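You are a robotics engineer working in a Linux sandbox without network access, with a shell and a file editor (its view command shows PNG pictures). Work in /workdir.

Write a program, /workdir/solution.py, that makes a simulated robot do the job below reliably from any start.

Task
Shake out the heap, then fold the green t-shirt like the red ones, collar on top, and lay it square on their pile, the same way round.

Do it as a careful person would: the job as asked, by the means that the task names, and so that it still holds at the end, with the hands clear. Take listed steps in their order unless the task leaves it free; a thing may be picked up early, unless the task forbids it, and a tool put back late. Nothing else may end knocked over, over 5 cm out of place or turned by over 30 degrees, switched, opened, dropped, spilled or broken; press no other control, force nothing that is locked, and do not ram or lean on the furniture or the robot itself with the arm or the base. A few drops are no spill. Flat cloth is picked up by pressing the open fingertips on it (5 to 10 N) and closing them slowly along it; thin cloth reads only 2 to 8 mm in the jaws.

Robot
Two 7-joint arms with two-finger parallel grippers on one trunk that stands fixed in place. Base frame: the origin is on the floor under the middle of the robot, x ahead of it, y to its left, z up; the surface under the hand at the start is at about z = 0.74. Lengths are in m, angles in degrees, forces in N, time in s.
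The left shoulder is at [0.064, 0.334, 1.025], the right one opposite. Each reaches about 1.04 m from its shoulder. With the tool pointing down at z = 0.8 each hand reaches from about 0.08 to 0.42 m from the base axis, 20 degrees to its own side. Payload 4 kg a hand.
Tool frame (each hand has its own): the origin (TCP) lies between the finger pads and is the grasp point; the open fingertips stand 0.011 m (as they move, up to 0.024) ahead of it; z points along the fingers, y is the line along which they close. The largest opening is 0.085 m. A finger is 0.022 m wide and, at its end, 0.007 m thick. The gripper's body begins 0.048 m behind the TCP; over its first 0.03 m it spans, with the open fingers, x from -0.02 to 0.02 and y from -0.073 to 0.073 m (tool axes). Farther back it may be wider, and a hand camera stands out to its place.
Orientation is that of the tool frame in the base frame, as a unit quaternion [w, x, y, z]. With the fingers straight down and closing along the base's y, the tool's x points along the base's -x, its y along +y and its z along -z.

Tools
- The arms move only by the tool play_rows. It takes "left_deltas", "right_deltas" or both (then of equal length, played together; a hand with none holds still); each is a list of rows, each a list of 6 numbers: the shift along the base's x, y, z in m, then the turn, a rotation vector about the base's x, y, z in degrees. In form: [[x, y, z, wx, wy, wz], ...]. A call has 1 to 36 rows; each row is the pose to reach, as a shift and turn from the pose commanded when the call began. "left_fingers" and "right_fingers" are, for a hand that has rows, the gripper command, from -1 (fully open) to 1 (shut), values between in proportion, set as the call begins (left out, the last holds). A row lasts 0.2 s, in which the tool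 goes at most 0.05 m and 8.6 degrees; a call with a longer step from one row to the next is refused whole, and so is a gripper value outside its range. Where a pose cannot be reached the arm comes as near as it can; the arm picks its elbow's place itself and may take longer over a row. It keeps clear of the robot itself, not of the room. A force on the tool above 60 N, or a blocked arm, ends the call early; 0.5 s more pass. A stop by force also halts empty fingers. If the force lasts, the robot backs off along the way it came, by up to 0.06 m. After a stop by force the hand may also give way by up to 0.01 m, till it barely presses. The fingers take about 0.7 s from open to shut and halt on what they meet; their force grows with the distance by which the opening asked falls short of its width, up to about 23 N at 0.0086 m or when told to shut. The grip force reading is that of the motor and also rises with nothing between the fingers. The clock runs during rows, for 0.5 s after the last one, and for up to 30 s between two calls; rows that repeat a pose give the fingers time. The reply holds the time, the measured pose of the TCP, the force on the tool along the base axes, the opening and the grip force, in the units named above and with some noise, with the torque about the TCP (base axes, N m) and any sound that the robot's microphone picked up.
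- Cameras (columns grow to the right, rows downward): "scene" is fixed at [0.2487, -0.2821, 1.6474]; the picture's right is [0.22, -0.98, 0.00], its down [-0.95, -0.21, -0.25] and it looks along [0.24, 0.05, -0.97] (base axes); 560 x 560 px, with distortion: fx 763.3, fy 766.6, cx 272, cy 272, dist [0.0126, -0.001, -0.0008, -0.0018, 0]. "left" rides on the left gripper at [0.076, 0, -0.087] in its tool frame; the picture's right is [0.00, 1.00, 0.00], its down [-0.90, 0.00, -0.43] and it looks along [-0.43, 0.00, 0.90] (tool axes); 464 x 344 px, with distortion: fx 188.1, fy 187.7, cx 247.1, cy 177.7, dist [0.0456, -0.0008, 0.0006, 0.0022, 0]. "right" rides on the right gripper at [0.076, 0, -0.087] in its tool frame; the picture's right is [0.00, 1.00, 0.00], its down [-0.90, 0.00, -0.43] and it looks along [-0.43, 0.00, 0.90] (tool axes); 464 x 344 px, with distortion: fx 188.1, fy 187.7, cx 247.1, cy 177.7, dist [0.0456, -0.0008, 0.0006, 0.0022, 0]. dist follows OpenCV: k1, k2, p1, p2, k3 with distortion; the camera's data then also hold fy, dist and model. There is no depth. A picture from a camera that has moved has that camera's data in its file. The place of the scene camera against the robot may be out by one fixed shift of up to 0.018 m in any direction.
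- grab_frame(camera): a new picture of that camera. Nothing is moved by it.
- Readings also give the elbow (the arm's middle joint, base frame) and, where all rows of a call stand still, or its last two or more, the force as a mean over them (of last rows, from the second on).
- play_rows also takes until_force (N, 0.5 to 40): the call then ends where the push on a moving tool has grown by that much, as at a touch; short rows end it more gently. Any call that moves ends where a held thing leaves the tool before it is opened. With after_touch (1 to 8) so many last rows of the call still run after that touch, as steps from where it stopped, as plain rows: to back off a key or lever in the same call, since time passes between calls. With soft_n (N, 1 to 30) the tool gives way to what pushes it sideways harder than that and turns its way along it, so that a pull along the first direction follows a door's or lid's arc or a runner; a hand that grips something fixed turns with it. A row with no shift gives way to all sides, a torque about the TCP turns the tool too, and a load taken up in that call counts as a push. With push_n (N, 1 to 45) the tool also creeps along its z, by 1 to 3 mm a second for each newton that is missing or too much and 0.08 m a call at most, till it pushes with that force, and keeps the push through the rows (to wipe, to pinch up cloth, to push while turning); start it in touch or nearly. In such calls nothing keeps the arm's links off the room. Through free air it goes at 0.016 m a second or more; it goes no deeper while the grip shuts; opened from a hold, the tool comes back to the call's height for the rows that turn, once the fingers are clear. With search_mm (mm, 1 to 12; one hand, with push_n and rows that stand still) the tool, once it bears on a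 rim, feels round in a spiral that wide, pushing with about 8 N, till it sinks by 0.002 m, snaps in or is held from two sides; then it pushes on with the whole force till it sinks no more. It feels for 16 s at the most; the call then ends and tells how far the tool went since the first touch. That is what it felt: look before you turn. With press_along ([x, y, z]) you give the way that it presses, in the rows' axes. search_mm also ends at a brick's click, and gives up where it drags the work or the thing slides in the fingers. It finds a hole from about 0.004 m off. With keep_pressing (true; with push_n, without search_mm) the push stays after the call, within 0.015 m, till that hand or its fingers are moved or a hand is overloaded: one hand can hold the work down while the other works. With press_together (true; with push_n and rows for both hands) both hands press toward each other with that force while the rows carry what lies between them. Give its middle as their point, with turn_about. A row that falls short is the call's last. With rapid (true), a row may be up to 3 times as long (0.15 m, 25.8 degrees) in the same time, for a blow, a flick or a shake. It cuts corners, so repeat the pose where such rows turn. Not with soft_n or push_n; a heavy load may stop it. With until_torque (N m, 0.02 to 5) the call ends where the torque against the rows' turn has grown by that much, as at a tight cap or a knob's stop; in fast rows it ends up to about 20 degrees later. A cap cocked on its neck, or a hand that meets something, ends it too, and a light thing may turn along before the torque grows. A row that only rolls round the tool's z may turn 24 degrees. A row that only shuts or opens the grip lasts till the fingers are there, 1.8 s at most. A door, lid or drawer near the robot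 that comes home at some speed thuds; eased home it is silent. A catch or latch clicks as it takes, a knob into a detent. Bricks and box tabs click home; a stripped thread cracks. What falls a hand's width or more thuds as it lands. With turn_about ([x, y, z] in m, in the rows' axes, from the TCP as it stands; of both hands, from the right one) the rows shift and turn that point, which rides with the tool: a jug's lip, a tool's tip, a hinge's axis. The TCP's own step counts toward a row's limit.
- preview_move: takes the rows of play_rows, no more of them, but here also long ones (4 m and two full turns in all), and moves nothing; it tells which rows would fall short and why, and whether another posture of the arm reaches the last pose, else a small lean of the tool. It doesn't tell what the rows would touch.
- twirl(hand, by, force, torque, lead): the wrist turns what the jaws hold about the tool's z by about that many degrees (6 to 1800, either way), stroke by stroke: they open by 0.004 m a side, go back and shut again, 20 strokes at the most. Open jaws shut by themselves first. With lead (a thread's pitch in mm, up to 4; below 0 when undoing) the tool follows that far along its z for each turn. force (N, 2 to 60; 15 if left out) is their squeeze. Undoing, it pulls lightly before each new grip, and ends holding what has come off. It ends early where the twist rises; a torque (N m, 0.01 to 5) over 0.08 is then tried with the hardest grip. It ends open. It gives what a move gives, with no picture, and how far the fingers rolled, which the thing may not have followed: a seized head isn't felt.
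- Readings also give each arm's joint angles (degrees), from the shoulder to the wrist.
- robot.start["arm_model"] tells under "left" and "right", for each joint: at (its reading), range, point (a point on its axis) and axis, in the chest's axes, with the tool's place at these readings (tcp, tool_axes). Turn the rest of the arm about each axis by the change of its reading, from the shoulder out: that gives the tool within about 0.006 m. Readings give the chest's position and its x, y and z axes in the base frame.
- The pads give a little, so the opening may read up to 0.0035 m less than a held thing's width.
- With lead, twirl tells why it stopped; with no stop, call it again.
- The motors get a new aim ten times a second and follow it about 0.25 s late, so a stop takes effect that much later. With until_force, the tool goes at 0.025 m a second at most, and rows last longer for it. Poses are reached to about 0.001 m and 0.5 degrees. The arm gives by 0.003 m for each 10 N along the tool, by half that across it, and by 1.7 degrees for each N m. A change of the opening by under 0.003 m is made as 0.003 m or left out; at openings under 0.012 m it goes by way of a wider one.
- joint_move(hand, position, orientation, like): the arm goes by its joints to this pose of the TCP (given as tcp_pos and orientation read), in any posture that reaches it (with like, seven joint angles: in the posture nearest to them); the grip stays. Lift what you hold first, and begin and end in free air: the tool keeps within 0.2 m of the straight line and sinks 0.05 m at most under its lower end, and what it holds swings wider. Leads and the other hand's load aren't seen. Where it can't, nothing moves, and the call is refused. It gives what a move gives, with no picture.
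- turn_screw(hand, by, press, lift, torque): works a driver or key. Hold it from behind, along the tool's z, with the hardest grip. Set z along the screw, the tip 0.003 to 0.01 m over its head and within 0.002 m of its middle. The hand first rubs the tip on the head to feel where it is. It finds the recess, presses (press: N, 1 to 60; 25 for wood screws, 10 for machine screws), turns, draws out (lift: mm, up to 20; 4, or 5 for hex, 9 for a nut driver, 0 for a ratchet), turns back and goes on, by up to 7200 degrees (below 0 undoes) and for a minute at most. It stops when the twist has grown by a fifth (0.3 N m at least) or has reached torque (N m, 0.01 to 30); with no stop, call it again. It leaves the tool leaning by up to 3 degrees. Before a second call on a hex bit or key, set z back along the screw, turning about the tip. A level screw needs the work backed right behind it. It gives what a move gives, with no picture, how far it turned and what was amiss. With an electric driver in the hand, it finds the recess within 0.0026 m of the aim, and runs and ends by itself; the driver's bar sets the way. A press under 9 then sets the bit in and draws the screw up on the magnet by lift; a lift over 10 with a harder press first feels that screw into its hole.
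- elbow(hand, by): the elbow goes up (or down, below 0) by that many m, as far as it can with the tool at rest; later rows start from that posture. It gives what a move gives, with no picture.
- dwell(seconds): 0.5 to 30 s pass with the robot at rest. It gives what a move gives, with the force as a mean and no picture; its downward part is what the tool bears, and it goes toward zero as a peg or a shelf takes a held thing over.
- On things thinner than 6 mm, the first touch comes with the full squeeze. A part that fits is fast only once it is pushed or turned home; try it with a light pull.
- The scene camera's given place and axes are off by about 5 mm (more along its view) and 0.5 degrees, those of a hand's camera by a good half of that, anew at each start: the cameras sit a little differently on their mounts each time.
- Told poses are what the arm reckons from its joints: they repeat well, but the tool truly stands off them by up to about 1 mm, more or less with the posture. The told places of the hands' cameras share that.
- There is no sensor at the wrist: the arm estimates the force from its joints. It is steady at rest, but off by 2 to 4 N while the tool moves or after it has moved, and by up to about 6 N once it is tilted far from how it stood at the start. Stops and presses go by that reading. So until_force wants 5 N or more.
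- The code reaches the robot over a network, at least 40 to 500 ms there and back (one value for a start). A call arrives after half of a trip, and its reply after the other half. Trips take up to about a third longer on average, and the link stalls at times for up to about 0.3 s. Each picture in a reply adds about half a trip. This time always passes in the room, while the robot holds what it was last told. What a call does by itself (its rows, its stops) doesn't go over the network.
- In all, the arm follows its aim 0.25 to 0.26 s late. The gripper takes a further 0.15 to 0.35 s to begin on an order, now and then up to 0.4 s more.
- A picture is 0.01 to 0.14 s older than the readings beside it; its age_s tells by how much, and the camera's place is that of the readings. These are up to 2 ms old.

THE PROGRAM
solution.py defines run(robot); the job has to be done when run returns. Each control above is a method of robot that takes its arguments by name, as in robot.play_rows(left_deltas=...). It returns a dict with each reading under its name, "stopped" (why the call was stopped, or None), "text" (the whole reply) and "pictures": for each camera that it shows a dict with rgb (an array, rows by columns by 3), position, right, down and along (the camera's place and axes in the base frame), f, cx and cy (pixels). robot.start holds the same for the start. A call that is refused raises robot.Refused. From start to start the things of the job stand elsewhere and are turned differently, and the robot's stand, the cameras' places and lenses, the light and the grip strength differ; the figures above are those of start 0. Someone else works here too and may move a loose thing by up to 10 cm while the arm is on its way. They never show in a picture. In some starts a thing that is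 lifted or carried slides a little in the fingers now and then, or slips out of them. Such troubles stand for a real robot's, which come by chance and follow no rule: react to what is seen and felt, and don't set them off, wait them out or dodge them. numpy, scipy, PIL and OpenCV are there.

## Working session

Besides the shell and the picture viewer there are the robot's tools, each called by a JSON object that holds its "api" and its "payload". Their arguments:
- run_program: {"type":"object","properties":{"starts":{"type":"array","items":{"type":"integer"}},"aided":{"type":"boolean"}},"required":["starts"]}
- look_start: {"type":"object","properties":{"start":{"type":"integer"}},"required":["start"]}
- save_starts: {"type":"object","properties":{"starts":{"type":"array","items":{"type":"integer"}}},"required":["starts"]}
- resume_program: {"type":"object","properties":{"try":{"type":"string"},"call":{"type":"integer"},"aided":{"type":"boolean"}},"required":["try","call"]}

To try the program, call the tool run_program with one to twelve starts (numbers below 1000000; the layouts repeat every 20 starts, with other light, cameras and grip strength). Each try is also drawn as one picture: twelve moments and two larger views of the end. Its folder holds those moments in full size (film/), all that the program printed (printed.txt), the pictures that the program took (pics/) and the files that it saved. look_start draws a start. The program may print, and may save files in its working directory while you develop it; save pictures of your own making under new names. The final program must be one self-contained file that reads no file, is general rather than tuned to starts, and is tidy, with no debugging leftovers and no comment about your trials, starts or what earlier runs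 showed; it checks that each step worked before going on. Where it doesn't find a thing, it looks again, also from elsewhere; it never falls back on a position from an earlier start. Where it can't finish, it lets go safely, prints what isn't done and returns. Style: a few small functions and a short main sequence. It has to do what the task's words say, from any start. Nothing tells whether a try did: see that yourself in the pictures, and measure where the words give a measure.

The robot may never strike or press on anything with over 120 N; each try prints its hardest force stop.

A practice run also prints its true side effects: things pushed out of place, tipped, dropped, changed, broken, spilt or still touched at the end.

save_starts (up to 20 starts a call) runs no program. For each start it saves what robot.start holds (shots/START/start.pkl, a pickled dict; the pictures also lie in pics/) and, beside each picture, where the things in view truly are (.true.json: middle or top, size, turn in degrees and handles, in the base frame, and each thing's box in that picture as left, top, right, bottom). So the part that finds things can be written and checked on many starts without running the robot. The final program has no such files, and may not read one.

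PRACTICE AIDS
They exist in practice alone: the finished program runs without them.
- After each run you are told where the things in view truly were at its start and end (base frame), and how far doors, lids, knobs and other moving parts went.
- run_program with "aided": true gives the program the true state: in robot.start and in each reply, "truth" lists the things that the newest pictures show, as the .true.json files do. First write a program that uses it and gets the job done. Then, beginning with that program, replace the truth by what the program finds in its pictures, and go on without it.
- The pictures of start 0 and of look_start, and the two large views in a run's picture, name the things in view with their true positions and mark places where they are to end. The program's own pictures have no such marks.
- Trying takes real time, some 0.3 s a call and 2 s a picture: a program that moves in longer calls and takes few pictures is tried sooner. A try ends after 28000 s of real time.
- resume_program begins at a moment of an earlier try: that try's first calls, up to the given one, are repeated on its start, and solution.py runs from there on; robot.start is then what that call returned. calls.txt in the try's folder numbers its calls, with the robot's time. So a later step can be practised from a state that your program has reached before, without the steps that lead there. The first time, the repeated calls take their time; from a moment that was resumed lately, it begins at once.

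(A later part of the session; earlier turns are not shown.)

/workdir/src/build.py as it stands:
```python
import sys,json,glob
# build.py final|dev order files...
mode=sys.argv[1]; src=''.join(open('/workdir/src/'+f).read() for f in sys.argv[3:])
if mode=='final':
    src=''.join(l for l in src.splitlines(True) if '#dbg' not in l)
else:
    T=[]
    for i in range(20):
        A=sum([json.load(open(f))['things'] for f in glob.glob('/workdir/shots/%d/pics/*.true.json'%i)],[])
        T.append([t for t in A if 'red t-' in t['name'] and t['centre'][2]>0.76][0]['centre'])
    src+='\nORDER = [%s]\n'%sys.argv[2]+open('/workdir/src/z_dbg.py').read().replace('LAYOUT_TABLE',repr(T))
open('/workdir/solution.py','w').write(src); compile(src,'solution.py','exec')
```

```bash
cd /workdir/src; cat a_base.py b_see.py
```

```text
"""Shake out the green t-shirt, fold it like the red ones and lay it on their pile."""
from contextlib import suppress
from itertools import permutations

import cv2
import numpy as np
from scipy import ndimage
from scipy.spatial import cKDTree
from scipy.spatial.transform import Rotation

# The robot.
HANDS = ("left", "right")
SHOULDER = {"left": np.array([0.064, 0.334, 1.025]), "right": np.array([0.064, -0.334, 1.025])}
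UPPER_ARM, FOREARM, HAND = 0.421, 0.314, 0.334
FINGERTIP = np.array([0, 0, 0.024])
CAMERA = np.array([0.076, 0, -0.087])
DOWN = Rotation.from_quat([0, 1, 0, 0])
REACH = 0.92

# The table, and the grid on which it is seen from above.
TABLE = 0.74
CELL = 0.002
GRID = np.stack(np.meshgrid(1.1 - CELL * np.arange(500), 0.4 - CELL * np.arange(800), indexing="ij"), -1)


class Mishap(Exception):
    """A step did not come out as it should."""


# ---------------------------------------------------------------- geometry

def unit(angle):
    return np.array([np.cos(np.radians(angle)), np.sin(np.radians(angle))])


def heading(v):
    return float(np.degrees(np.arctan2(v[1], v[0])))


def wrap(angle, period=360):
    return (angle + period / 2) % period - period / 2


def length(v):
    return np.linalg.norm(v, axis=-1)


def toward(p, q, by):
    return p + by * (q - p) / length(q - p)


class Frame:
    """Axes on the table: along a heading, and to the left of it."""

    def __init__(self, origin, head):
        self.origin, self.head = np.array(origin, float), head

    def axes(self):
        return np.array([unit(self.head), unit(self.head + 90)])

    def place(self, q):
        return self.origin + np.asarray(q) @ self.axes()

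    def local(self, p):
        return (np.asarray(p) - self.origin) @ self.axes().T


# ---------------------------------------------------------------- the arms
# A pose is [x, y, height over the table] of the fingertips, the hand's yaw, and its lean along x and y.

def rotation(q):
    return (Rotation.from_rotvec([q[5], -q[4], 0], degrees=True)
            * Rotation.from_euler("z", q[3], degrees=True) * DOWN)


def bearing(hand, xy):
    return heading(xy - SHOULDER[hand][:2])


def least_lean(hand, xy, height, way):
    """The least lean of the hand toward a heading with which the arm reaches a place."""
    lean = np.radians(np.arange(0, 76))
    axis = np.c_[np.outer(np.sin(lean), unit(way)), -np.cos(lean)]
    wrist = np.r_[xy, TABLE + height] - SHOULDER[hand] - HAND * axis
    far = length(wrist)
    bend = np.arccos(np.clip((far ** 2 + FOREARM ** 2 - UPPER_ARM ** 2) / (2 * far * FOREARM), -1, 1))
    flex = np.arctan2(wrist[:, 2], length(wrist[:, :2])) - bend + np.pi / 2 - lean
    return float(np.argmin(np.maximum(far - 0.678, 0) + np.maximum(flex - np.radians(100), 0)))


def pose(hand, xy, height, yaw=None, lean=0, way=None):
    """A pose within the arm's reach; left to itself the hand leans outward with its camera on top."""
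    out = bearing(hand, np.asarray(xy))
    way = out if way is None else way
    yaw = way + 180 if yaw is None else np.clip(yaw, out + 15, out + 330)
    return np.r_[xy, height, yaw, max(lean, least_lean(hand, xy, height, way)) * unit(way)]


def command(gap):
    return 1 - 2 * gap / 0.085


class Arms:
    """The robot's controls in terms of poses."""

    def __init__(self, robot):
        self.robot, self.state = robot, robot.start

    def tool(self, hand):
        w, x, y, z = self.state[hand + "_orientation"]
        return np.array(self.state[hand + "_tcp_pos"]), Rotation.from_quat([x, y, z, w])

    def pose(self, hand):
        tcp, turn = self.tool(hand)
        tip, axis = tcp + turn.apply(FINGERTIP) - [0, 0, TABLE], turn.apply([0, 0, 1])
        lean = np.degrees(np.arccos(np.clip(-axis[2], -1, 1))) * unit(heading(axis))
        spin = Rotation.from_rotvec([-lean[1], lean[0], 0], degrees=True) * turn
        middle = bearing(hand, tip[:2]) + 172
        return np.r_[tip, middle + wrap(heading(spin.apply([-1, 0, 0])) - middle), lean]

    def gap(self, hand):
        return self.state[hand + "_finger_gap"]

    def play(self, **orders):
        try:
            self.state = self.robot.play_rows(**orders)
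        except self.robot.Refused as refusal:
            raise Mishap(refusal)
        return self.state["stopped"]

    def rows(self, hand, poses):
        tcp, turn = self.tool(hand)
        return [np.r_[q[:3] + [0, 0, TABLE] - rotation(q).apply(FINGERTIP) - tcp,
                      (rotation(q) * turn.inv()).as_rotvec(degrees=True)].tolist() for q in poses]

    def move(self, ways, speed=1.0, gap=None):
        """Take the hands together through their lists of poses. A speed of 1 is the fastest plain one."""
        legs = {h: np.array([self.pose(h), *way]) for h, way in ways.items()}
        steps = [np.diff(q, axis=0) for q in legs.values()]
        cost = np.max([np.maximum(length(d[:, :3]) / 0.045, length(d[:, 3:]) / 8) for d in steps], 0) + 1e-6
        clock = np.r_[0, np.cumsum(np.ceil(cost / speed))]
        ticks = np.arange(1, clock[-1] + 1)
        path = {h: np.array([np.interp(ticks, clock, c) for c in q.T]).T for h, q in legs.items()}
        extra = {} if gap is None else {h + "_fingers": command(gap) for h in ways}
        for i in range(0, len(ticks), 36):
            rows = {h + "_deltas": self.rows(h, q[i:i + 36]) for h, q in path.items()}
            stopped = self.play(**rows, **extra, rapid=bool(speed > 1))
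            miss = max(length(self.pose(h)[:3] - q[i:i + 36][-1, :3]) for h, q in path.items())
            if stopped or miss > 0.012: note("  move", list(ways), "speed", speed, "miss %.3f" % miss, stopped, [self.state[h + "_joint angles"] for h in ways], "")  #dbg
            if speed > 1 and (stopped or miss > 0.012):
                return self.move({h: way[-1:] for h, way in ways.items()})
            if stopped or miss > 0.04:
                raise Mishap(stopped or "an arm fell short")

    def park(self, poses):
        """Go to poses high over the table, and there set right any arm whose elbow or wrist has strayed."""
        self.move({h: [q] for h, q in poses.items()}, 2.2)
        for hand, q in poses.items():
            joints, out = np.array(self.state[hand + "_joint angles"]), bearing(hand, q[:2])
            like = ([-out, 10, 0, 90, 0, 80, out + 180 - q[3]] if hand == "left"
                    else [out - 25, 20, -30, 60, 15, 100, q[3] - out - 190])
            if joints[5] < 0 or abs(joints[2] - like[2]) > (30 if hand == "left" else 15):
                with suppress(self.robot.Refused):
                    self.state = self.robot.joint_move(hand=hand, like=np.round(like).tolist(),
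                                                       position=self.state[hand + "_tcp_pos"],
                                                       orientation=self.state[hand + "_orientation"])
                note("  reset", hand, joints, self.state[hand + "_joint angles"])  #dbg

    def lower(self, poses):
        """Go slowly down to poses, or until a hand touches something."""
        self.play(**{h + "_deltas": self.rows(h, np.linspace(self.pose(h), q, 5)[1:]) for h, q in poses.items()},
                  until_force=10)
        if self.state["stopped"]: note("  lower", self.state["stopped"])  #dbg

    def fingers(self, hands, gap, rows=1, **orders):
        self.play(**{h + "_deltas": [[0] * 6] * rows for h in hands},
                  **{h + "_fingers": command(gap) for h in hands}, **orders)

    def picture(self, hand):
        return self.robot.grab_frame(camera=hand)["pictures"][hand]


# ---------------------------------------------------------------- seeing

def project(pic, points):
    q = (points - pic["position"]) @ np.array([pic["right"], pic["down"], pic["along"]]).T
    x, y = (np.clip(q[..., k] / np.maximum(q[..., 2], 1e-3), -3, 3) for k in (0, 1))
    k1, k2, p1, p2, _ = pic["dist"]
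    r2 = x * x + y * y
    gain = 1 + k1 * r2 + k2 * r2 * r2
    return (pic["cx"] + pic["f"] * (x * gain + 2 * p1 * x * y + p2 * (r2 + 2 * x * x)),
            pic["cy"] + pic["fy"] * (y * gain + p1 * (r2 + 2 * y * y) + 2 * p2 * x * y))


def plan_view(arms, hand, height):
    """A hand camera's picture laid on the grid, and how steeply it sees each cell (0: not at all)."""
    pic = arms.picture(hand)
    tcp, turn = arms.tool(hand)
    finger_row = project(pic, tcp + turn.apply([0.013, 0, 0.026]))[1]
    coarse = GRID[2::5, 2::5]
    cells = np.dstack([coarse, np.full(coarse.shape[:2], TABLE + height)])
    rays = pic["position"] - cells
    u, v, steep = (cv2.resize(c.astype(np.float32), None, fx=5, fy=5)
                   for c in (*project(pic, cells), rays[..., 2] / length(rays)))
    seen = (u > 1) & (u < pic["rgb"].shape[1] - 2) & (v > 1) & (v < finger_row)
    return cv2.remap(pic["rgb"], u, v, cv2.INTER_LINEAR) * seen[..., None], steep * seen


def channels(rgb):
    return cv2.GaussianBlur(rgb.astype(np.float32), (0, 0), 0.8).transpose(2, 0, 1)


def is_green(rgb):
    r, g, b = channels(rgb)
    return (g > 1.1 * r + 3) & (g > 0.95 * b)


def is_red(rgb):
    r, g, b = channels(rgb)
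    return (r > 1.6 * g + 3) & (b > 0.85 * g)


def grow(mask, cells):
    disc = cv2.getStructuringElement(cv2.MORPH_ELLIPSE, (2 * abs(cells) + 1,) * 2)
    return (cv2.dilate if cells > 0 else cv2.erode)(mask.astype(np.uint8), disc) > 0


def patches(mask):
    """The connected patches of a mask with their holes filled, the largest first."""
    clean = grow(grow(mask, -1), 1)
    rings = cv2.findContours(grow(grow(clean, 2), -2).astype(np.uint8), cv2.RETR_EXTERNAL, cv2.CHAIN_APPROX_NONE)[0]
    return [cv2.fillPoly(np.zeros(mask.shape, np.uint8), [ring], 1) > 0
            for ring in sorted(rings, key=cv2.contourArea, reverse=True) if cv2.contourArea(ring) > 250]


def filled(mask, cells):
    """The largest patch, once notches and gaps up to twice so many cells wide are closed."""
    return patches(grow(grow(mask, cells), -cells))[0]


def viewpoint(hand, xy, height, yaw=None):
    """A pose from which the hand's camera has a place in the middle of its free view."""
    q, shoulder = pose(hand, xy, height, yaw), SHOULDER[hand][:2]
    for _ in range(6):
        eye, ray = rotation(q).apply([CAMERA - FINGERTIP, [-0.11, 0, 1]])
        spot = q[:2] + (xy - q[:2] - eye[:2] + ray[:2] * (height + eye[2]) / ray[2]) / 2
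        q = pose(hand, toward(shoulder, spot, max(length(spot - shoulder), 0.38)), height, yaw)
    return q


def rest(hand):
    return pose(hand, [0.42, 0.24], 0.3, 140) if hand == "left" else pose(hand, [0.42, -0.55], 0.3, 150)


def outline(mask):
    """Border points of a patch, with their outward normals."""
    ring = max(cv2.findContours(mask.astype(np.uint8), cv2.RETR_EXTERNAL, cv2.CHAIN_APPROX_NONE)[0], key=len)[:, 0]
    p = ndimage.gaussian_filter1d(GRID[ring[:, 1], ring[:, 0]], 1.5, axis=0, mode="wrap")
    t = np.roll(p, -3, 0) - np.roll(p, 3, 0)
    normal = np.c_[t[:, 1], -t[:, 0]] / (length(t)[:, None] + 1e-9)
    return p + normal * CELL / 2, normal


# One half of the flat shirt, as (down from the collar, out from the middle).
NECK, SEAM, SLEEVE, CUFF, ARMPIT, HEM = np.array(
    [(0.015, 0), (0.043, 0.139), (0.106, 0.254), (0.192, 0.207), (0.178, 0.158), (0.418, 0.155)])
HALF = np.array([NECK, (0.011, 0.03), (0, 0.054), (0.012, 0.062), SEAM, SLEEVE, CUFF, ARMPIT, HEM, (HEM[0], 0)])


def pattern():
    """Points a centimetre apart round the flat shirt, with their outward normals."""
    ring = np.r_[HALF, HALF[-2::-1] * [1, -1]]
    run = np.r_[0, np.cumsum(length(np.diff(ring, axis=0)))]
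    s = np.linspace(0, run[-1], int(run[-1] / 0.01), endpoint=False)
    before, points, after = (np.array([np.interp((s + d) % run[-1], run, c) for c in ring.T]).T
                             for d in (-0.005, 0, 0.005))
    t = after - before
    return points, np.c_[-t[:, 1], t[:, 0]] / length(t)[:, None]


PATTERN, NORMALS = pattern()


class Shirt(Frame):
    """The flat shirt's pattern drawn onto a patch's border, headed from the collar toward the hem.

    match, collar and hem tell from 0 to 1 how well the border follows it: all round, and in those parts.
    flatness is the poorest of them, as a share of what a well spread shirt needs."""

    def __init__(self, origin, head, border, body):
        super().__init__(origin, head)
        for reach in (0.025, 0.02, 0.015, 0.012, 0.01, 0.01):
            p, n, middle = self.place(PATTERN), NORMALS @ self.axes(), self.place([0.2, 0])
            off, k = border.query(np.c_[p, 0.02 * n])
            arm, weight = p - middle, np.exp(-(off / reach) ** 2)
            slope = np.c_[n, arm[:, 0] * n[:, 1] - arm[:, 1] * n[:, 0]]
            error = ((border.data[k, :2] - p) * n).sum(1)
            step = np.linalg.solve(slope.T * weight @ slope + np.diag([0.1, 0.1, 0.003]), slope.T @ (weight * error))
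            self.head += np.degrees(step[2])
            self.origin = middle + step[:2] - 0.2 * unit(self.head)
        off, _ = border.query(np.c_[self.place(PATTERN), 0.02 * NORMALS @ self.axes()])
        match = np.exp(-(off / 0.016) ** 2)
        self.match, self.collar = match.mean(), match[length(PATTERN - NECK) < 0.09].mean()
        self.hem = min(match[length(PATTERN - HEM * [1, side]) < 0.14].mean() for side in (1, -1))
        self.flatness = min(self.match / 0.66, self.collar / 0.8, self.hem / 0.75)
        self.hem_is_near = abs(wrap(self.head - 183)) < 25
        self.each = match  #dbg
        self.outside = np.mean([cv2.pointPolygonTest(PATTERN.astype(np.float32), tuple(q), False) < 0
                                for q in self.local(body)])


def likely_places(p, n):
    """Origins and headings at which much of the pattern would lie on a border."""
    corner, votes = p.mean(0) - 0.5, []
    for head in range(0, 360, 5):
        axes = Frame([0, 0], head).axes()
        i, j = np.nonzero(n[::3] @ (NORMALS @ axes).T > 0.95)
        origins = p[::3][i] - PATTERN[j] @ axes - corner
        count = ndimage.gaussian_filter(np.histogram2d(*origins.T, 125, [[0, 1], [0, 1]])[0], 1)
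        peak = np.array(np.unravel_index(count.argmax(), count.shape))
        votes.append((count.max(), corner + (peak + 0.5) / 125, head))
    return [vote[1:] for vote in sorted(votes, key=lambda vote: -vote[0])[:24]]


def fit_shirt(mask, places=None):
    p, n = outline(mask)
    border = cKDTree(np.c_[p, 0.02 * n])
    fits = [Shirt(*place, border, GRID[mask][::20]) for place in places or likely_places(p, n)]
    return max(fits, key=lambda s: s.match - 0.5 * s.outside + 0.2 * s.hem * s.hem_is_near)


def survey(arms, xy):
    """Look at the green shirt from above until all of it has been seen; gives its patch and the picture."""
    search = [(0.55, -0.25), (0.55, -0.8), (0.75, -0.5), (0.35, -0.5), (0.5, 0.0)]
    rgb, steep = np.zeros(GRID.shape[:2] + (3,), np.uint8), np.zeros(GRID.shape[:2])
    for _ in range(6):
        arms.park({"left": rest("left"), "right": viewpoint("right", np.array(xy), 0.44, 180)})
        new_rgb, new_steep = plan_view(arms, "right", 0.003)
        rgb[new_steep > steep] = new_rgb[new_steep > steep]
        steep = np.maximum(steep, new_steep)
        found = patches(is_green(rgb))
        show(arms, rgb, "survey")  #dbg
        if found:
            cut = found[0] & grow(steep == 0, 4)
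            if not cut.any():
                return found[0], rgb
            edge = GRID[cut]
            xy = (edge[np.argmax(length(edge - xy))] + xy) / 2
        elif search:
            xy = search.pop(0)
    raise Mishap("the green shirt is not in sight")


def bluntness(mask, points, radius):
    """The share of a disc round each point that the patch covers: a quarter at a square corner."""
    return cKDTree(GRID[mask]).query_ball_point(points, radius, return_length=True) * (CELL / radius) ** 2 / np.pi


def likely_hem(mask):
    """Two sharp corners about a hem's length apart with a straight edge between them, or none."""
    p, _ = outline(mask)
    blunt = bluntness(mask, p, 0.04)
    corners = np.flatnonzero((blunt == ndimage.minimum_filter1d(blunt, 21, mode="wrap")) & (blunt < 0.43))
    pairs = [(0.055, [])]
    for i, j in permutations(corners, 2):
        ring = Frame(p[i], heading(p[j] - p[i])).local(np.roll(p, -i, 0))
        edge, body = ring[:(j - i) % len(p) + 1], ring[np.abs(ring[:, 1]) < 0.16]
        extra = edge[-1, 0] - 2 * HEM[1]
        misfit = (np.abs(edge[:, 1]).max() + max(-0.4 * extra, 3 * extra - 0.015)
                  + 0.3 * (blunt[[i, j]].max() - 0.25) + max(np.ptp(body[:, 0]) - 0.34, 0))
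        pairs.append((misfit, p[[i, j]]))
    return min(pairs, key=lambda pair: pair[0])[1]


def sharpest_corner(mask, rgb, avoid):
    """The corner that stands out most, away from the print, from the red shirts and from places to avoid."""
    mask = filled(mask, 8)
    p, _ = outline(mask)
    blunt = bluntness(mask, p, 0.021) - length(p - GRID[mask].mean(0)) + 6 * np.maximum(p[:, 1] + 0.15, 0)
    blunt -= 0.5 * np.minimum(cKDTree(pale_spots(grow(mask, -3), rgb)).query(p)[0], 0.15)
    for spots in avoid + [GRID[red] for red in patches(is_red(rgb))]:
        blunt += cKDTree(np.atleast_2d(spots)).query(p)[0] < 0.07
    return p[np.argmin(blunt)]


def pale_spots(mask, rgb):
    light = rgb.sum(-1, dtype=float)
    return GRID[mask & (light > 1.5 * np.median(light[mask]))]


def print_shows(shirt, mask, rgb):
    return (np.abs(shirt.local(pale_spots(mask, rgb)) - [0.17, 0]) < [0.07, 0.06]).all(-1).sum() > 100


def within(mask, corner, inset):
    """A spot a little inside a corner of a patch, and the heading that leads in."""
    cloth = GRID[mask]
    inside = cloth[length(cloth - corner) < 0.05].mean(0)
    return toward(corner, inside, inset), heading(inside - corner)


def farthest(mask, way, near=None, radius=0.08):
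    cloth = GRID[mask]
    if near is not None:
        off = length(cloth - near)
        cloth = cloth[off < max(radius, off.min() + 0.02)]
    return cloth[np.argmax(cloth @ unit(way))]


def box(mask, head):
    """The frame in the middle of the box round a patch, turned about like a heading."""
    _, _, angle = cv2.minAreaRect((GRID[mask] * 1000).astype(np.float32))
    frame = Frame([0, 0], head + wrap(angle - head, 90))
    low, high = np.percentile(frame.local(GRID[mask]), [0.5, 99.5], axis=0)
    return Frame(frame.place((low + high) / 2), frame.head)


PILE_HEIGHT = 0.04


def find_pile(arms, xy=(0.47, 0.0)):
    """The frame of the pile's top shirt, headed toward its collar."""
    search = [(0.55, 0.15), (0.55, -0.15), (0.35, 0.0), (0.7, 0.0)]
    for _ in range(7):
        arms.park({"left": viewpoint("left", np.array(xy), 0.42, 170)})
        rgb, steep = plan_view(arms, "left", PILE_HEIGHT)
        show(arms, rgb, "pile")  #dbg
        found = [m for m in patches(is_red(rgb)) if m.sum() * CELL ** 2 > 0.012]
        if not found:
            xy = search.pop(0) if search else xy
            continue
        mask = min(found, key=lambda m: length(GRID[m].mean(0) - xy))
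        pile = box(mask, 10)
        note("pile", pile.origin, pile.head)  #dbg
        if length(pile.origin - xy) < 0.06 and not (mask & grow(steep == 0, 4)).any():
            return pile
        xy = pile.origin
    raise Mishap("the pile is not in sight")
```

```bash
cd /workdir/src; cat c_act.py
```

```text
# ---------------------------------------------------------------- handling cloth

# Room to work on the free half of the table: a lane to draw the shirt out along, a board to spread it on.
LANE = Frame([0.5, -0.26], -99)
BOARD = Frame([0.33, -0.44], 10)


def pinch_pose(hand, xy, pleat, height=0.0):
    """The pose that pinches up a pleat along about that heading with both fingertips on the cloth."""
    out = bearing(hand, xy)
    if least_lean(hand, xy, height + 0.05, out) <= 2:
        return pose(hand, xy, height, out + 172 + wrap(pleat - out - 172, 180))
    way = min(np.arange(out - 40, out + 41, 5),
              key=lambda w: abs(wrap(w - pleat, 180)) + 1.5 * least_lean(hand, xy, height, w))
    return pose(hand, xy, height, way=way)


def raised(q, by):
    return q + [0, 0, by, 0, 0, 0]


def above(hand, q, by=0.1):
    return pose(hand, q[:2], q[2] + by, q[3], length(q[4:]), heading(q[4:]) if length(q[4:]) > 3 else None)


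def pinch(arms, poses, gap=0.036, force=7):
    """Press the open fingertips on the cloth and close them along it."""
    poses = {h: raised(q, 0.007 + 0.011 * np.sin(np.radians(length(q[4:])))) for h, q in poses.items()}
    mark(*[q[:2] for q in poses.values()])  #dbg
    arms.move({h: [above(h, q, 0.09)] for h, q in poses.items()}, 2.2, gap)
    arms.lower(poses)
    press = dict(push_n=force, press_along=[0, 0, -1])
    for _ in range(4):
        arms.fingers(poses, gap, 6, **press)
        if all(arms.state[h + "_force"][2] > force - 2.5 for h in poses):
            break
    say(arms, "pressed")  #dbg
    arms.fingers(poses, 0, **press)
    say(arms, "shut")  #dbg
    check_hold(arms, poses)


def check_hold(arms, hands):
    if any(arms.gap(h) < 0.001 for h in hands):
        raise Mishap("the cloth is not in the fingers")


def let_go(arms, hands, gap=0.04):
    arms.fingers(hands, gap)
    arms.move({h: [above(h, arms.pose(h), 0.08)] for h in hands})


def carry_off(arms, hand):
    """Lift what a hand holds clear of everything and lower it onto the free table."""
    q = arms.pose(hand)
    stops = (q[:2], 0.45), (LANE.origin, 0.55), (LANE.place([0.14, 0]), 0.1)
    arms.move({hand: [pose(hand, xy, height, q[3]) for xy, height in stops]})


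def put_down(arms):
    """After a mishap, let go; what is still held up is first brought to the free table."""
    holding = [h for h in HANDS if 0.001 < arms.gap(h) < 0.012 and arms.pose(h)[2] > 0.1]
    with suppress(Mishap):
        for hand in holding[-1:]:
            other = HANDS[hand == "left"]
            let_go(arms, [other])
            arms.move({other: [rest(other)]})
            carry_off(arms, hand)
    with suppress(Mishap):
        let_go(arms, HANDS)


def shake(arms, hands):
    rows = [[0, 0, -dip, 0, 0, 0] for dip in (0.06, 0.06, 0, 0) * 2]
    arms.play(**{h + "_deltas": rows for h in hands}, rapid=True)
    check_hold(arms, hands)


def held_line(arms):
    """The frame midway between the hands, with the left hand on its left, and their distance."""
    left, right = (arms.pose(h)[:2] for h in HANDS)
    return Frame((left + right) / 2, wrap(heading(right - left) + 90)), length(right - left)


def carry(arms, stops, span, speed=1.0):
    """Take the line held by both hands through stops given as (middle, heading, height)."""
    line, _ = held_line(arms)
    ways = {}
    for hand, side in zip(HANDS, (0.5, -0.5)):
        yaw = arms.pose(hand)[3] - line.head
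        ways[hand] = [pose(hand, Frame(xy, head).place([0, side * span]), height, yaw + head)
                      for xy, head, height in stops]
    arms.move(ways, speed)
    check_hold(arms, HANDS)


def hang(arms, xy, head, height, span):
    """Lift what both hands hold, bring it over a place and shake it out."""
    line, _ = held_line(arms)
    carry(arms, [(line.origin, line.head, 0.1),
                 ((line.origin + xy) / 2, (line.head + head) / 2, 0.8 * height), (xy, head, height)], span)
    fault(arms, "hang%d" % (100 * height + 0.5))  #dbg
    shake(arms, HANDS)


# ---------------------------------------------------------------- opening the heap

# Where the hands take the flat shirt, in terms of its pattern.
HEM_CORNERS = [(0.398, -0.135), (0.398, 0.135)]
SHOULDERS = [(0.11, -0.135), (0.11, 0.135)]
LEFT_SIDE = [(0.39, -0.135), (0.07, -0.11)]


def in_reach(xy):
    return length(xy - SHOULDER["left"][:2]) < REACH


def shake_wide(arms, grips):
    """Shake the shirt out between two grips and trail it down; gives where they were put down."""
    pinch(arms, {h: pinch_pose(h, *grip, 0.003) for h, grip in grips.items()})
    span = min(held_line(arms)[1], 0.47)
    y = -0.275 - span / 2
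    hang(arms, np.array([0.45, y]), -4, 0.43, span)
    carry(arms, [([x, y], -4, height) for x, height in np.linspace([0.3, 0.33], [0.64, 0.015], 3)], span)
    ends = [arms.pose(h)[:2] for h in HANDS]
    let_go(arms, HANDS)
    return ends


def draw_out(arms, mask, corner):
    """Shake the shirt from one corner, trail it down, and go on with its loose end in the other hand.

    A shirt that stays bunched is taken up again by that end."""
    pinch(arms, {"right": pinch_pose("right", *within(mask, corner, 0.016), 0.004)})
    for run in (0.59, 0.53, 0.5):
        q = arms.pose("right")
        arms.move({"left": [rest("left")], "right": [above("right", q, 0.18)]})
        arms.move({"right": [pose("right", LANE.origin, 0.57, q[3])]})
        fault(arms, "draw")  #dbg
        shake(arms, ["right"])
        arms.move({"right": [pose("right", LANE.place([s * run, 0]), height, q[3])
                             for s, height in ((0.05, 0.5), (0.52, 0.25), (1, 0.02))]})
        check_hold(arms, ["right"])
        arms.move({"left": [viewpoint("left", LANE.place([0.17, 0]), 0.33)]}, 2.2)
        rgb, _ = plan_view(arms, "left", 0.008)
        show(arms, rgb, "strip")  #dbg
        found = patches(is_green(rgb))
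        if not found:
            break
        grip = within(found[0], farthest(found[0], LANE.head + 180), 0.018)
        note("strip", length(grip[0] - arms.pose("right")[:2]), length(grip[0] - SHOULDER["left"][:2]))  #dbg
        if in_reach(grip[0]):
            return shake_wide(arms, {"left": grip})
        if length(grip[0] - arms.pose("right")[:2]) < 0.31:
            arms.move({"left": [rest("left")]}, 2.2)
            let_go(arms, ["right"])
            pinch(arms, {"right": pinch_pose("right", *grip, 0.004)})
    raise Mishap("the shirt's loose end is out of reach")


def wider_grips(mask, ends):
    """The corner that hung lowest between two grips, paired with the one farther from it."""
    low = farthest(mask, heading(ends[0] - ends[1]) + 90)
    keep, other = sorted(ends, key=lambda p: -length(p - low))
    corners = [low, farthest(mask, heading(keep - low), keep, 0.06)]
    return {h: within(mask, p, 0.018) for h, p in zip(HANDS, corners if keep is ends[1] else corners[::-1])}


def spots_at(shirt, mask, points):
    """The spots well on the cloth that are nearest to points of the pattern."""
    cloth = GRID[grow(mask, -6)]
    return [cloth[np.argmin(length(cloth - p))] for p in shirt.place(points)]


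def along(spots):
    """Grips for both hands with the pleats along the line between them."""
    return {h: (p, heading(spots[1] - spots[0])) for h, p in zip(HANDS, spots)}


def hem_spots(shirt, mask, face_up):
    """Spots inside the hem's corners, the left hand's first, or none if the hem does not show.

    A hem that lies to the side can be taken either way round; the way that brings the chest up is chosen."""
    if shirt.hem > 0.35 and shirt.match > (0.3 if shirt.hem_is_near else 0.42):
        spots = spots_at(shirt, mask, HEM_CORNERS)
    else:
        spots = [within(mask, corner, 0.025)[0] for corner in likely_hem(mask)]
    return sorted(spots, key=lambda p: p @ unit(-110 if face_up else -65))


def spread(arms, spots):
    """Hang the shirt from its hem and trail it down along the board, the hem toward the robot."""
    pinch(arms, {h: pinch_pose(h, *grip, 0.002) for h, grip in along(spots).items()})
    span = held_line(arms)[1]
    hang(arms, BOARD.place([0.2, 0]), BOARD.head, 0.48, span)
    carry(arms, [(BOARD.place([s, 0]), BOARD.head, height)
                 for s, height in np.linspace([0.47, 0.41], [0.025, 0.008], 4)], span)
    say(arms, "laid")  #dbg
    let_go(arms, HANDS)


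def lay_flat(arms):
    """Work the shirt open until it lies flat and face up on the board; gives its frame."""
    ends, shakes, spreads, missed = [], 0, 0, []
    for _ in range(16):
        mask, rgb = survey(arms, BOARD.place([0.2, 0]))
        shirt = fit_shirt(mask)
        face_up = print_shows(shirt, mask, rgb)
        just_spread = spreads and not ends and shirt.hem_is_near and shirt.match > 0.4
        draw(shirt); note("fit m%.2f o%.2f a%.3f top %.2f hem %.2f up %d spreads %d" % (shirt.match, shirt.outside, mask.sum() * CELL ** 2, shirt.collar, shirt.hem, face_up, spreads), shirt.origin, round(shirt.head))  #dbg
        if arms.state["time"] > V["limit"]: raise SystemError("out of time")  #dbg
        if V.pop("other", 0): missed = [sharpest_corner(mask, rgb, [])]  #dbg
        if just_spread and face_up and shirt.flatness > 1.08 - 0.08 * spreads:
            return shirt
        hem, corner = hem_spots(shirt, mask, face_up), sharpest_corner(mask, rgb, missed)
        try:
            if just_spread and not face_up and shirt.flatness > 0.75:
                # Laid down sideways, it is turned over by the next spreading.
                ends, spreads = shake_wide(arms, along(spots_at(shirt, mask, LEFT_SIDE))), 0
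            elif just_spread and spreads < 3:
                # Hung from the shoulders, its rucks fall out and its hem falls open.
                ends = shake_wide(arms, along(spots_at(shirt, mask, SHOULDERS)))
            elif hem and (ends or spreads < 2) and in_reach(hem[0]):
                spread(arms, hem)
                ends, spreads = [], spreads + 1
            elif ends and shakes < 2 and in_reach(wider_grips(mask, ends)["left"][0]):
                ends, shakes = shake_wide(arms, wider_grips(mask, ends)), shakes + 1
            else:
                ends, shakes, spreads = draw_out(arms, mask, corner), 0, 0
        except Mishap as mishap:
            note("MISHAP", mishap); say(arms, "mishap")  #dbg
            print("Shaking out again:", mishap)
            put_down(arms)
            ends, spreads, missed = [], 0, [corner]
    raise Mishap("the shirt would not lie flat")
```

```bash
cd /workdir/src; python build.py dev 0 a_base.py b_see.py c_act.py d_fold.py; cd /tmp/dry && python /workdir/dev/t3.py 4 | tail -3
```

```text
near arms 0.13 [ 0.37 -0.51  0.88] [ 0.69 -0.44  0.89] ['move', 'turn_under', 'w', 'fold_sides']
dry ok 120.50000000000004
```

{"api": "run_program", "payload": {"starts": [160,162,163,166,167,168,169,172,174,176,177,179], "aided": true}}

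```text
start 160: the program ran to its end; ended at 200 s after 75 calls; force stops 0; side effects: none; picture: runs/034_start160/film.png
truly, at the start (base frame, m): green t-shirt middle [0.491, -0.403, 0.77], its own corners (two of the hem, then the upper outer ends) [[0.562, -0.395, 0.742], [0.507, -0.401, 0.741], [0.455, -0.301, 0.741], [0.551, -0.478, 0.741]], the middle of its top edge [0.405, -0.376, 0.744], 20% lying open; folded red t-shirt middle [0.497, -0.013, 0.771], turned -83.0 degrees; folded red t-shirt middle [0.509, -0.004, 0.75], turned -86.0 degrees; shirt basket middle [0.823, 0.017, 0.782], turned -97.0 degrees; address label middle [0.408, 0.26, 0.815], turned -90.0 degrees; label feeder middle [0.451, 0.26, 0.777], turned -90.0 degrees
truly, at the end (base frame, m): green t-shirt middle [0.483, -0.008, 0.798], its own corners (two of the hem, then the upper outer ends) [[0.528, 0.019, 0.787], [0.545, -0.015, 0.794], [0.528, 0.004, 0.786], [0.533, 0.019, 0.785]], the middle of its top edge [0.598, -0.01, 0.788], 28% lying open; folded red t-shirt middle [0.497, -0.013, 0.771], turned -83.0 degrees; folded red t-shirt middle [0.509, -0.004, 0.75], turned -86.0 degrees; address label middle [0.408, 0.26, 0.815], turned -90.0 degrees
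truly, parts that move: red mailer right inner wall turns from 90 (shut) to 0 (open) degrees: 0 at the start, 0 to 0 on the way, 0 at the end; red mailer right wall top turns from 90 (shut) to 0 (open) degrees: 0 at the start, 0 to 0 on the way, 0 at the end; red mailer right outer wall turns from 90 (shut) to 0 (open) degrees: -0 at the start, -0 to -0 on the way, -0 at the end; red mailer right back ear turns from 90 (shut) to 0 (open) degrees: 0 at the start, 0 to 0 on the way, 0 at the end; red mailer right front ear turns from 90 (shut) to 0 (open) degrees: -0 at the start, -0 to -0 on the way, -0 at the end

start 162: the program ran to its end; ended at 290 s after 105 calls; force stops 0; side effects: none; picture: runs/034_start162/film.png
truly, at the start (base frame, m): green t-shirt middle [0.559, -0.327, 0.77], its own corners (two of the hem, then the upper outer ends) [[0.488, -0.335, 0.742], [0.543, -0.329, 0.741], [0.595, -0.429, 0.741], [0.499, -0.252, 0.741]], the middle of its top edge [0.645, -0.354, 0.744], 20% lying open; folded red t-shirt middle [0.489, 0.053, 0.771], turned -90.0 degrees; folded red t-shirt middle [0.499, 0.055, 0.75], turned -93.0 degrees; address label middle [0.458, 0.31, 0.815], turned -90.0 degrees; label feeder middle [0.501, 0.31, 0.777], turned -90.0 degrees
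truly, at the end (base frame, m): green t-shirt middle [0.512, -0.458, 0.745], its own corners (two of the hem, then the upper outer ends) [[0.361, -0.233, 0.751], [0.647, -0.25, 0.742], [0.552, -0.54, 0.742], [0.382, -0.581, 0.741]], the middle of its top edge [0.528, -0.653, 0.742], 85% lying open; label feeder middle [0.501, 0.31, 0.777], turned -90.0 degrees; folded red t-shirt middle [0.489, 0.053, 0.771], turned -90.0 degrees; folded red t-shirt middle [0.499, 0.055, 0.75], turned -93.0 degrees
truly, parts that move: red mailer right inner wall turns from 90 (shut) to 0 (open) degrees: 0 at the start, 0 to 0 on the way, 0 at the end; red mailer right back ear turns from 90 (shut) to 0 (open) degrees: 0 at the start, 0 to 0 on the way, 0 at the end

start 163: the program ran to its end; ended at 190 s after 80 calls; force stops 0; side effects: none; picture: runs/034_start163/film.png
truly, at the start (base frame, m): green t-shirt middle [0.491, -0.303, 0.77], its own corners (two of the hem, then the upper outer ends) [[0.562, -0.295, 0.742], [0.507, -0.301, 0.741], [0.455, -0.201, 0.741], [0.551, -0.378, 0.741]], the middle of its top edge [0.405, -0.276, 0.744], 20% lying open; folded red t-shirt middle [0.46, 0.074, 0.771], turned -97.0 degrees; folded red t-shirt middle [0.47, 0.071, 0.75], turned -99.0 degrees; address label middle [0.408, 0.36, 0.815], turned -90.0 degrees
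truly, at the end (base frame, m): green t-shirt middle [0.444, 0.077, 0.797], its own corners (two of the hem, then the upper outer ends) [[0.501, 0.105, 0.788], [0.498, 0.035, 0.785], [0.488, 0.056, 0.79], [0.495, 0.078, 0.783]], the middle of its top edge [0.56, 0.053, 0.783], 31% lying open; folded red t-shirt middle [0.46, 0.074, 0.771], turned -97.0 degrees; folded red t-shirt middle [0.47, 0.071, 0.75], turned -99.0 degrees
truly, parts that move: red mailer right inner wall turns from 90 (shut) to 0 (open) degrees: 0 at the start, 0 to 0 on the way, 0 at the end; red mailer right wall top turns from 90 (shut) to 0 (open) degrees: 0 at the start, 0 to 0 on the way, 0 at the end; red mailer right outer wall turns from 90 (shut) to 0 (open) degrees: -0 at the start, -0 to -0 on the way, -0 at the end; red mailer right back ear turns from 90 (shut) to 0 (open) degrees: 0 at the start, 0 to 0 on the way, 0 at the end; red mailer right front ear turns from 90 (shut) to 0 (open) degrees: -0 at the start, -0 to -0 on the way, -0 at the end

start 166: the program ran to its end; ended at 192 s after 77 calls; force stops 0; side effects: none; picture: runs/034_start166/film.png
truly, at the start (base frame, m): green t-shirt middle [0.609, -0.277, 0.77], its own corners (two of the hem, then the upper outer ends) [[0.538, -0.285, 0.742], [0.593, -0.279, 0.741], [0.645, -0.379, 0.741], [0.549, -0.202, 0.741]], the middle of its top edge [0.695, -0.304, 0.744], 20% lying open; folded red t-shirt middle [0.493, 0.029, 0.771], turned -65.0 degrees; folded red t-shirt middle [0.5, 0.035, 0.75], turned -68.0 degrees; address label middle [0.508, 0.36, 0.815], turned -90.0 degrees
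truly, at the end (base frame, m): green t-shirt middle [0.473, 0.029, 0.799], its own corners (two of the hem, then the upper outer ends) [[0.525, 0.087, 0.79], [0.542, 0.026, 0.789], [0.519, 0.042, 0.785], [0.498, 0.063, 0.783]], the middle of its top edge [0.573, 0.079, 0.783], 28% lying open; folded red t-shirt middle [0.493, 0.029, 0.771], turned -65.0 degrees; folded red t-shirt middle [0.5, 0.035, 0.75], turned -68.0 degrees
truly, parts that move: red mailer right inner wall turns from 90 (shut) to 0 (open) degrees: 0 at the start, 0 to 0 on the way, 0 at the end; red mailer right wall top turns from 90 (shut) to 0 (open) degrees: 0 at the start, 0 to 0 on the way, 0 at the end

start 167: the program ran to its end; ended at 211 s after 84 calls; force stops 0; side effects: none; picture: runs/034_start167/film.png
truly, at the start (base frame, m): green t-shirt middle [0.491, -0.403, 0.77], its own corners (two of the hem, then the upper outer ends) [[0.562, -0.395, 0.742], [0.507, -0.401, 0.741], [0.455, -0.301, 0.741], [0.551, -0.478, 0.741]], the middle of its top edge [0.405, -0.376, 0.744], 20% lying open; folded red t-shirt middle [0.408, 0.059, 0.771], turned -96.0 degrees; address label middle [0.408, 0.26, 0.815], turned -90.0 degrees; label feeder middle [0.451, 0.26, 0.777], turned -90.0 degrees
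truly, at the end (base frame, m): green t-shirt middle [0.392, 0.057, 0.799], its own corners (two of the hem, then the upper outer ends) [[0.49, 0.116, 0.786], [0.442, 0.017, 0.792], [0.437, 0.03, 0.789], [0.422, 0.062, 0.796]], the middle of its top edge [0.502, 0.041, 0.783], 27% lying open; folded red t-shirt middle [0.408, 0.059, 0.771], turned -96.0 degrees; address label middle [0.408, 0.26, 0.815], turned -90.0 degrees; folded red t-shirt middle [0.418, 0.056, 0.75], turned -98.0 degrees
truly, parts that move: red mailer right inner wall turns from 90 (shut) to 0 (open) degrees: 0 at the start, 0 to 0 on the way, 0 at the end; red mailer right wall top turns from 90 (shut) to 0 (open) degrees: 0 at the start, 0 to 0 on the way, 0 at the end; red mailer right outer wall turns from 90 (shut) to 0 (open) degrees: -0 at the start, -0 to -0 on the way, -0 at the end; red mailer right back ear turns from 90 (shut) to 0 (open) degrees: 0 at the start, 0 to 0 on the way, 0 at the end; red mailer right lid wing turns from 90 (shut) to 0 (open) degrees: 0 at the start, 0 to 0 on the way, 0 at the end; red mailer right front ear turns from 90 (shut) to 0 (open) degrees: -0 at the start, -0 to -0 on the way, -0 at the end

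start 168: the program ran to its end; ended at 248 s after 96 calls; force stops 0; side effects: none; picture: runs/034_start168/film.png
truly, at the start (base frame, m): green t-shirt middle [0.492, -0.302, 0.77], its own corners (two of the hem, then the upper outer ends) [[0.562, -0.294, 0.742], [0.507, -0.301, 0.741], [0.455, -0.201, 0.741], [0.551, -0.378, 0.741]], the middle of its top edge [0.405, -0.276, 0.744], 20% lying open; folded red t-shirt middle [0.435, 0.06, 0.771], turned -100.0 degrees; folded red t-shirt middle [0.445, 0.057, 0.75], turned -102.0 degrees; shirt basket middle [0.796, 0.092, 0.782], turned -76.0 degrees
truly, at the end (base frame, m): green t-shirt middle [0.419, 0.07, 0.799], its own corners (two of the hem, then the upper outer ends) [[0.509, 0.1, 0.789], [0.476, 0.024, 0.796], [0.448, 0.037, 0.785], [0.453, 0.066, 0.789]], the middle of its top edge [0.53, 0.057, 0.783], 26% lying open
truly, parts that move: red mailer right inner wall turns from 90 (shut) to 0 (open) degrees: 0 at the start, 0 to 0 on the way, 0 at the end; red mailer right wall top turns from 90 (shut) to 0 (open) degrees: 0 at the start, 0 to 0 on the way, 0 at the end; red mailer right outer wall turns from 90 (shut) to 0 (open) degrees: -0 at the start, -0 to -0 on the way, -0 at the end; red mailer right front ear turns from 90 (shut) to 0 (open) degrees: -0 at the start, -0 to -0 on the way, -0 at the end; red mailer right back ear turns from 90 (shut) to 0 (open) degrees: 0 at the start, 0 to 0 on the way, 0 at the end

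start 169: the program ran to its end; ended at 193 s after 81 calls; force stops 0; side effects: none; picture: runs/034_start169/film.png
truly, at the start (base frame, m): green t-shirt middle [0.509, -0.377, 0.77], its own corners (two of the hem, then the upper outer ends) [[0.438, -0.385, 0.742], [0.493, -0.379, 0.741], [0.545, -0.479, 0.741], [0.449, -0.302, 0.741]], the middle of its top edge [0.595, -0.404, 0.744], 20% lying open; folded red t-shirt middle [0.377, -0.014, 0.771], turned -65.0 degrees; folded red t-shirt middle [0.385, -0.008, 0.75], turned -68.0 degrees; address label middle [0.408, 0.26, 0.815], turned -90.0 degrees
truly, at the end (base frame, m): green t-shirt middle [0.366, -0.011, 0.796], its own corners (two of the hem, then the upper outer ends) [[0.395, 0.037, 0.786], [0.429, -0.015, 0.798], [0.413, 0.01, 0.783], [0.416, 0.027, 0.783]], the middle of its top edge [0.483, 0.03, 0.782], 32% lying open
truly, parts that move: red mailer right inner wall turns from 90 (shut) to 0 (open) degrees: 0 at the start, 0 to 0 on the way, 0 at the end; red mailer right wall top turns from 90 (shut) to 0 (open) degrees: 0 at the start, 0 to 0 on the way, 0 at the end; red mailer right outer wall turns from 90 (shut) to 0 (open) degrees: -0 at the start, -0 to -0 on the way, -0 at the end; red mailer right back ear turns from 90 (shut) to 0 (open) degrees: 0 at the start, 0 to 0 on the way, 0 at the end; red mailer right lid wing turns from 90 (shut) to 0 (open) degrees: 0 at the start, 0 to 0 on the way, 0 at the end

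start 172: the program ran to its end; ended at 207 s after 91 calls; force stops 0; side effects: none; picture: runs/034_start172/film.png
truly, at the start (base frame, m): green t-shirt middle [0.542, -0.352, 0.77], its own corners (two of the hem, then the upper outer ends) [[0.612, -0.344, 0.742], [0.557, -0.351, 0.741], [0.505, -0.251, 0.741], [0.601, -0.428, 0.741]], the middle of its top edge [0.455, -0.326, 0.744], 20% lying open; folded red t-shirt middle [0.522, 0.028, 0.771], turned -89.0 degrees; folded red t-shirt middle [0.532, 0.032, 0.75], turned -92.0 degrees; address label middle [0.458, 0.31, 0.815], turned -90.0 degrees
truly, at the end (base frame, m): green t-shirt middle [0.502, 0.03, 0.797], its own corners (two of the hem, then the upper outer ends) [[0.582, 0.08, 0.786], [0.565, 0.008, 0.798], [0.55, 0.019, 0.783], [0.535, 0.04, 0.787]], the middle of its top edge [0.622, 0.03, 0.783], 29% lying open; folded red t-shirt middle [0.522, 0.028, 0.771], turned -89.0 degrees; folded red t-shirt middle [0.532, 0.032, 0.75], turned -92.0 degrees; address label middle [0.458, 0.31, 0.815], turned -90.0 degrees
truly, parts that move: red mailer right inner wall turns from 90 (shut) to 0 (open) degrees: 0 at the start, 0 to 0 on the way, 0 at the end; red mailer right wall top turns from 90 (shut) to 0 (open) degrees: 0 at the start, 0 to 0 on the way, 0 at the end; red mailer right outer wall turns from 90 (shut) to 0 (open) degrees: -0 at the start, -0 to -0 on the way, -0 at the end; red mailer right back ear turns from 90 (shut) to 0 (open) degrees: 0 at the start, 0 to 0 on the way, 0 at the end; red mailer right front ear turns from 90 (shut) to 0 (open) degrees: -0 at the start, -0 to -0 on the way, -0 at the end

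start 174: the program ran to its end; ended at 219 s after 91 calls; force stops 0; side effects: none; picture: runs/034_start174/film.png
truly, at the start (base frame, m): green t-shirt middle [0.509, -0.377, 0.77], its own corners (two of the hem, then the upper outer ends) [[0.438, -0.385, 0.742], [0.493, -0.379, 0.741], [0.545, -0.479, 0.741], [0.449, -0.302, 0.741]], the middle of its top edge [0.595, -0.404, 0.744], 20% lying open; folded red t-shirt middle [0.447, -0.019, 0.771], turned -99.0 degrees; folded red t-shirt middle [0.457, -0.022, 0.75], turned -102.0 degrees; address label middle [0.408, 0.26, 0.815], turned -90.0 degrees; label feeder middle [0.451, 0.26, 0.777], turned -90.0 degrees
truly, at the end (base frame, m): green t-shirt middle [0.434, -0.014, 0.799], its own corners (two of the hem, then the upper outer ends) [[0.498, 0.011, 0.793], [0.512, -0.11, 0.786], [0.466, -0.04, 0.786], [0.474, 0.015, 0.795]], the middle of its top edge [0.545, -0.036, 0.786], 28% lying open; folded red t-shirt middle [0.447, -0.019, 0.771], turned -99.0 degrees; folded red t-shirt middle [0.457, -0.022, 0.75], turned -102.0 degrees; address label middle [0.408, 0.26, 0.815], turned -90.0 degrees
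truly, parts that move: red mailer right inner wall turns from 90 (shut) to 0 (open) degrees: 0 at the start, 0 to 0 on the way, 0 at the end; red mailer right wall top turns from 90 (shut) to 0 (open) degrees: 0 at the start, 0 to 0 on the way, 0 at the end; red mailer right outer wall turns from 90 (shut) to 0 (open) degrees: -0 at the start, -0 to -0 on the way, -0 at the end; red mailer right back ear turns from 90 (shut) to 0 (open) degrees: 0 at the start, 0 to 0 on the way, 0 at the end; red mailer right lid wing turns from 90 (shut) to 0 (open) degrees: 0 at the start, 0 to 0 on the way, 0 at the end; red mailer right front ear turns from 90 (shut) to 0 (open) degrees: -0 at the start, -0 to -0 on the way, -0 at the end

start 176: the program ran to its end; ended at 255 s after 94 calls; force stops 0; side effects: none; picture: runs/034_start176/film.png
truly, at the start (base frame, m): green t-shirt middle [0.541, -0.453, 0.77], its own corners (two of the hem, then the upper outer ends) [[0.612, -0.445, 0.742], [0.557, -0.451, 0.741], [0.505, -0.351, 0.741], [0.601, -0.528, 0.741]], the middle of its top edge [0.455, -0.426, 0.744], 20% lying open; folded red t-shirt middle [0.513, -0.075, 0.771], turned -71.0 degrees; folded red t-shirt middle [0.521, -0.065, 0.75], turned -74.0 degrees; address label middle [0.458, 0.21, 0.815], turned -90.0 degrees; label feeder middle [0.501, 0.21, 0.777], turned -90.0 degrees
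truly, at the end (base frame, m): green t-shirt middle [0.507, -0.08, 0.798], its own corners (two of the hem, then the upper outer ends) [[0.553, 0.007, 0.787], [0.539, -0.088, 0.791], [0.563, -0.083, 0.789], [0.556, -0.05, 0.788]], the middle of its top edge [0.624, -0.035, 0.777], 30% lying open; folded red t-shirt middle [0.513, -0.075, 0.771], turned -71.0 degrees; address label middle [0.458, 0.21, 0.815], turned -90.0 degrees; folded red t-shirt middle [0.521, -0.065, 0.75], turned -74.0 degrees
truly, parts that move: red mailer right inner wall turns from 90 (shut) to 0 (open) degrees: 0 at the start, 0 to 0 on the way, 0 at the end; red mailer right wall top turns from 90 (shut) to 0 (open) degrees: 0 at the start, 0 to 0 on the way, 0 at the end; red mailer right outer wall turns from 90 (shut) to 0 (open) degrees: -0 at the start, -0 to -0 on the way, -0 at the end; red mailer right back ear turns from 90 (shut) to 0 (open) degrees: 0 at the start, 0 to 0 on the way, 0 at the end; red mailer right front ear turns from 90 (shut) to 0 (open) degrees: -0 at the start, -0 to -0 on the way, -0 at the end; red mailer right lid wing turns from 90 (shut) to 0 (open) degrees: 0 at the start, 0 to 0 on the way, 0 at the end; red mailer back wall turns from 90 (shut) to 0 (open) degrees: -0 at the start, -0 to -0 on the way, -0 at the end

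start 177: the program ran to its end; ended at 238 s after 90 calls; force stops 0; side effects: none; picture: runs/034_start177/film.png
truly, at the start (base frame, m): green t-shirt middle [0.492, -0.352, 0.77], its own corners (two of the hem, then the upper outer ends) [[0.562, -0.344, 0.742], [0.507, -0.351, 0.741], [0.455, -0.251, 0.741], [0.551, -0.428, 0.741]], the middle of its top edge [0.405, -0.326, 0.744], 20% lying open; folded red t-shirt middle [0.419, -0.03, 0.771], turned -97.0 degrees; folded red t-shirt middle [0.429, -0.034, 0.75], turned -99.0 degrees; address label middle [0.408, 0.31, 0.815], turned -90.0 degrees; label feeder middle [0.451, 0.31, 0.777], turned -90.0 degrees
truly, at the end (base frame, m): green t-shirt middle [0.409, -0.028, 0.797], its own corners (two of the hem, then the upper outer ends) [[0.484, 0.041, 0.787], [0.444, -0.046, 0.785], [0.457, -0.042, 0.784], [0.454, -0.022, 0.783]], the middle of its top edge [0.534, -0.056, 0.778], 31% lying open; folded red t-shirt middle [0.419, -0.03, 0.771], turned -97.0 degrees; folded red t-shirt middle [0.429, -0.034, 0.75], turned -99.0 degrees
truly, parts that move: red mailer right inner wall turns from 90 (shut) to 0 (open) degrees: 0 at the start, 0 to 0 on the way, 0 at the end; red mailer right lid wing turns from 90 (shut) to 0 (open) degrees: 0 at the start, 0 to 0 on the way, 0 at the end; red mailer right wall top turns from 90 (shut) to 0 (open) degrees: 0 at the start, 0 to 0 on the way, 0 at the end

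start 179: the program ran to its end; ended at 252 s after 105 calls; force stops 0; side effects: none; picture: runs/034_start179/film.png
truly, at the start (base frame, m): green t-shirt middle [0.491, -0.403, 0.77], its own corners (two of the hem, then the upper outer ends) [[0.562, -0.395, 0.742], [0.507, -0.401, 0.741], [0.455, -0.301, 0.741], [0.551, -0.478, 0.741]], the middle of its top edge [0.405, -0.376, 0.744], 20% lying open; folded red t-shirt middle [0.438, -0.008, 0.771], turned -85.0 degrees; folded red t-shirt middle [0.45, -0.001, 0.75], turned -87.0 degrees; shirt basket middle [0.776, -0.022, 0.782], turned -102.0 degrees; address label middle [0.408, 0.26, 0.815], turned -90.0 degrees; label feeder middle [0.451, 0.26, 0.777], turned -90.0 degrees
truly, at the end (base frame, m): green t-shirt middle [0.426, -0.004, 0.798], its own corners (two of the hem, then the upper outer ends) [[0.479, 0.033, 0.786], [0.489, -0.042, 0.787], [0.485, 0.001, 0.795], [0.455, 0.013, 0.793]], the middle of its top edge [0.548, 0.001, 0.783], 29% lying open; folded red t-shirt middle [0.438, -0.008, 0.771], turned -85.0 degrees; folded red t-shirt middle [0.45, -0.001, 0.75], turned -87.0 degrees; address label middle [0.408, 0.26, 0.815], turned -90.0 degrees
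truly, parts that move: red mailer right inner wall turns from 90 (shut) to 0 (open) degrees: 0 at the start, 0 to 0 on the way, 0 at the end; red mailer right back ear turns from 90 (shut) to 0 (open) degrees: 0 at the start, 0 to 0 on the way, 0 at the end; red mailer right lid wing turns from 90 (shut) to 0 (open) degrees: 0 at the start, 0 to 0 on the way, 0 at the end; red mailer right wall top turns from 90 (shut) to 0 (open) degrees: 0 at the start, 0 to 0 on the way, 0 at the end; red mailer right outer wall turns from 90 (shut) to 0 (open) degrees: -0 at the start, -0 to -0 on the way, -0 at the end; red mailer right front ear turns from 90 (shut) to 0 (open) degrees: -0 at the start, -0 to -0 on the way, -0 at the end
```

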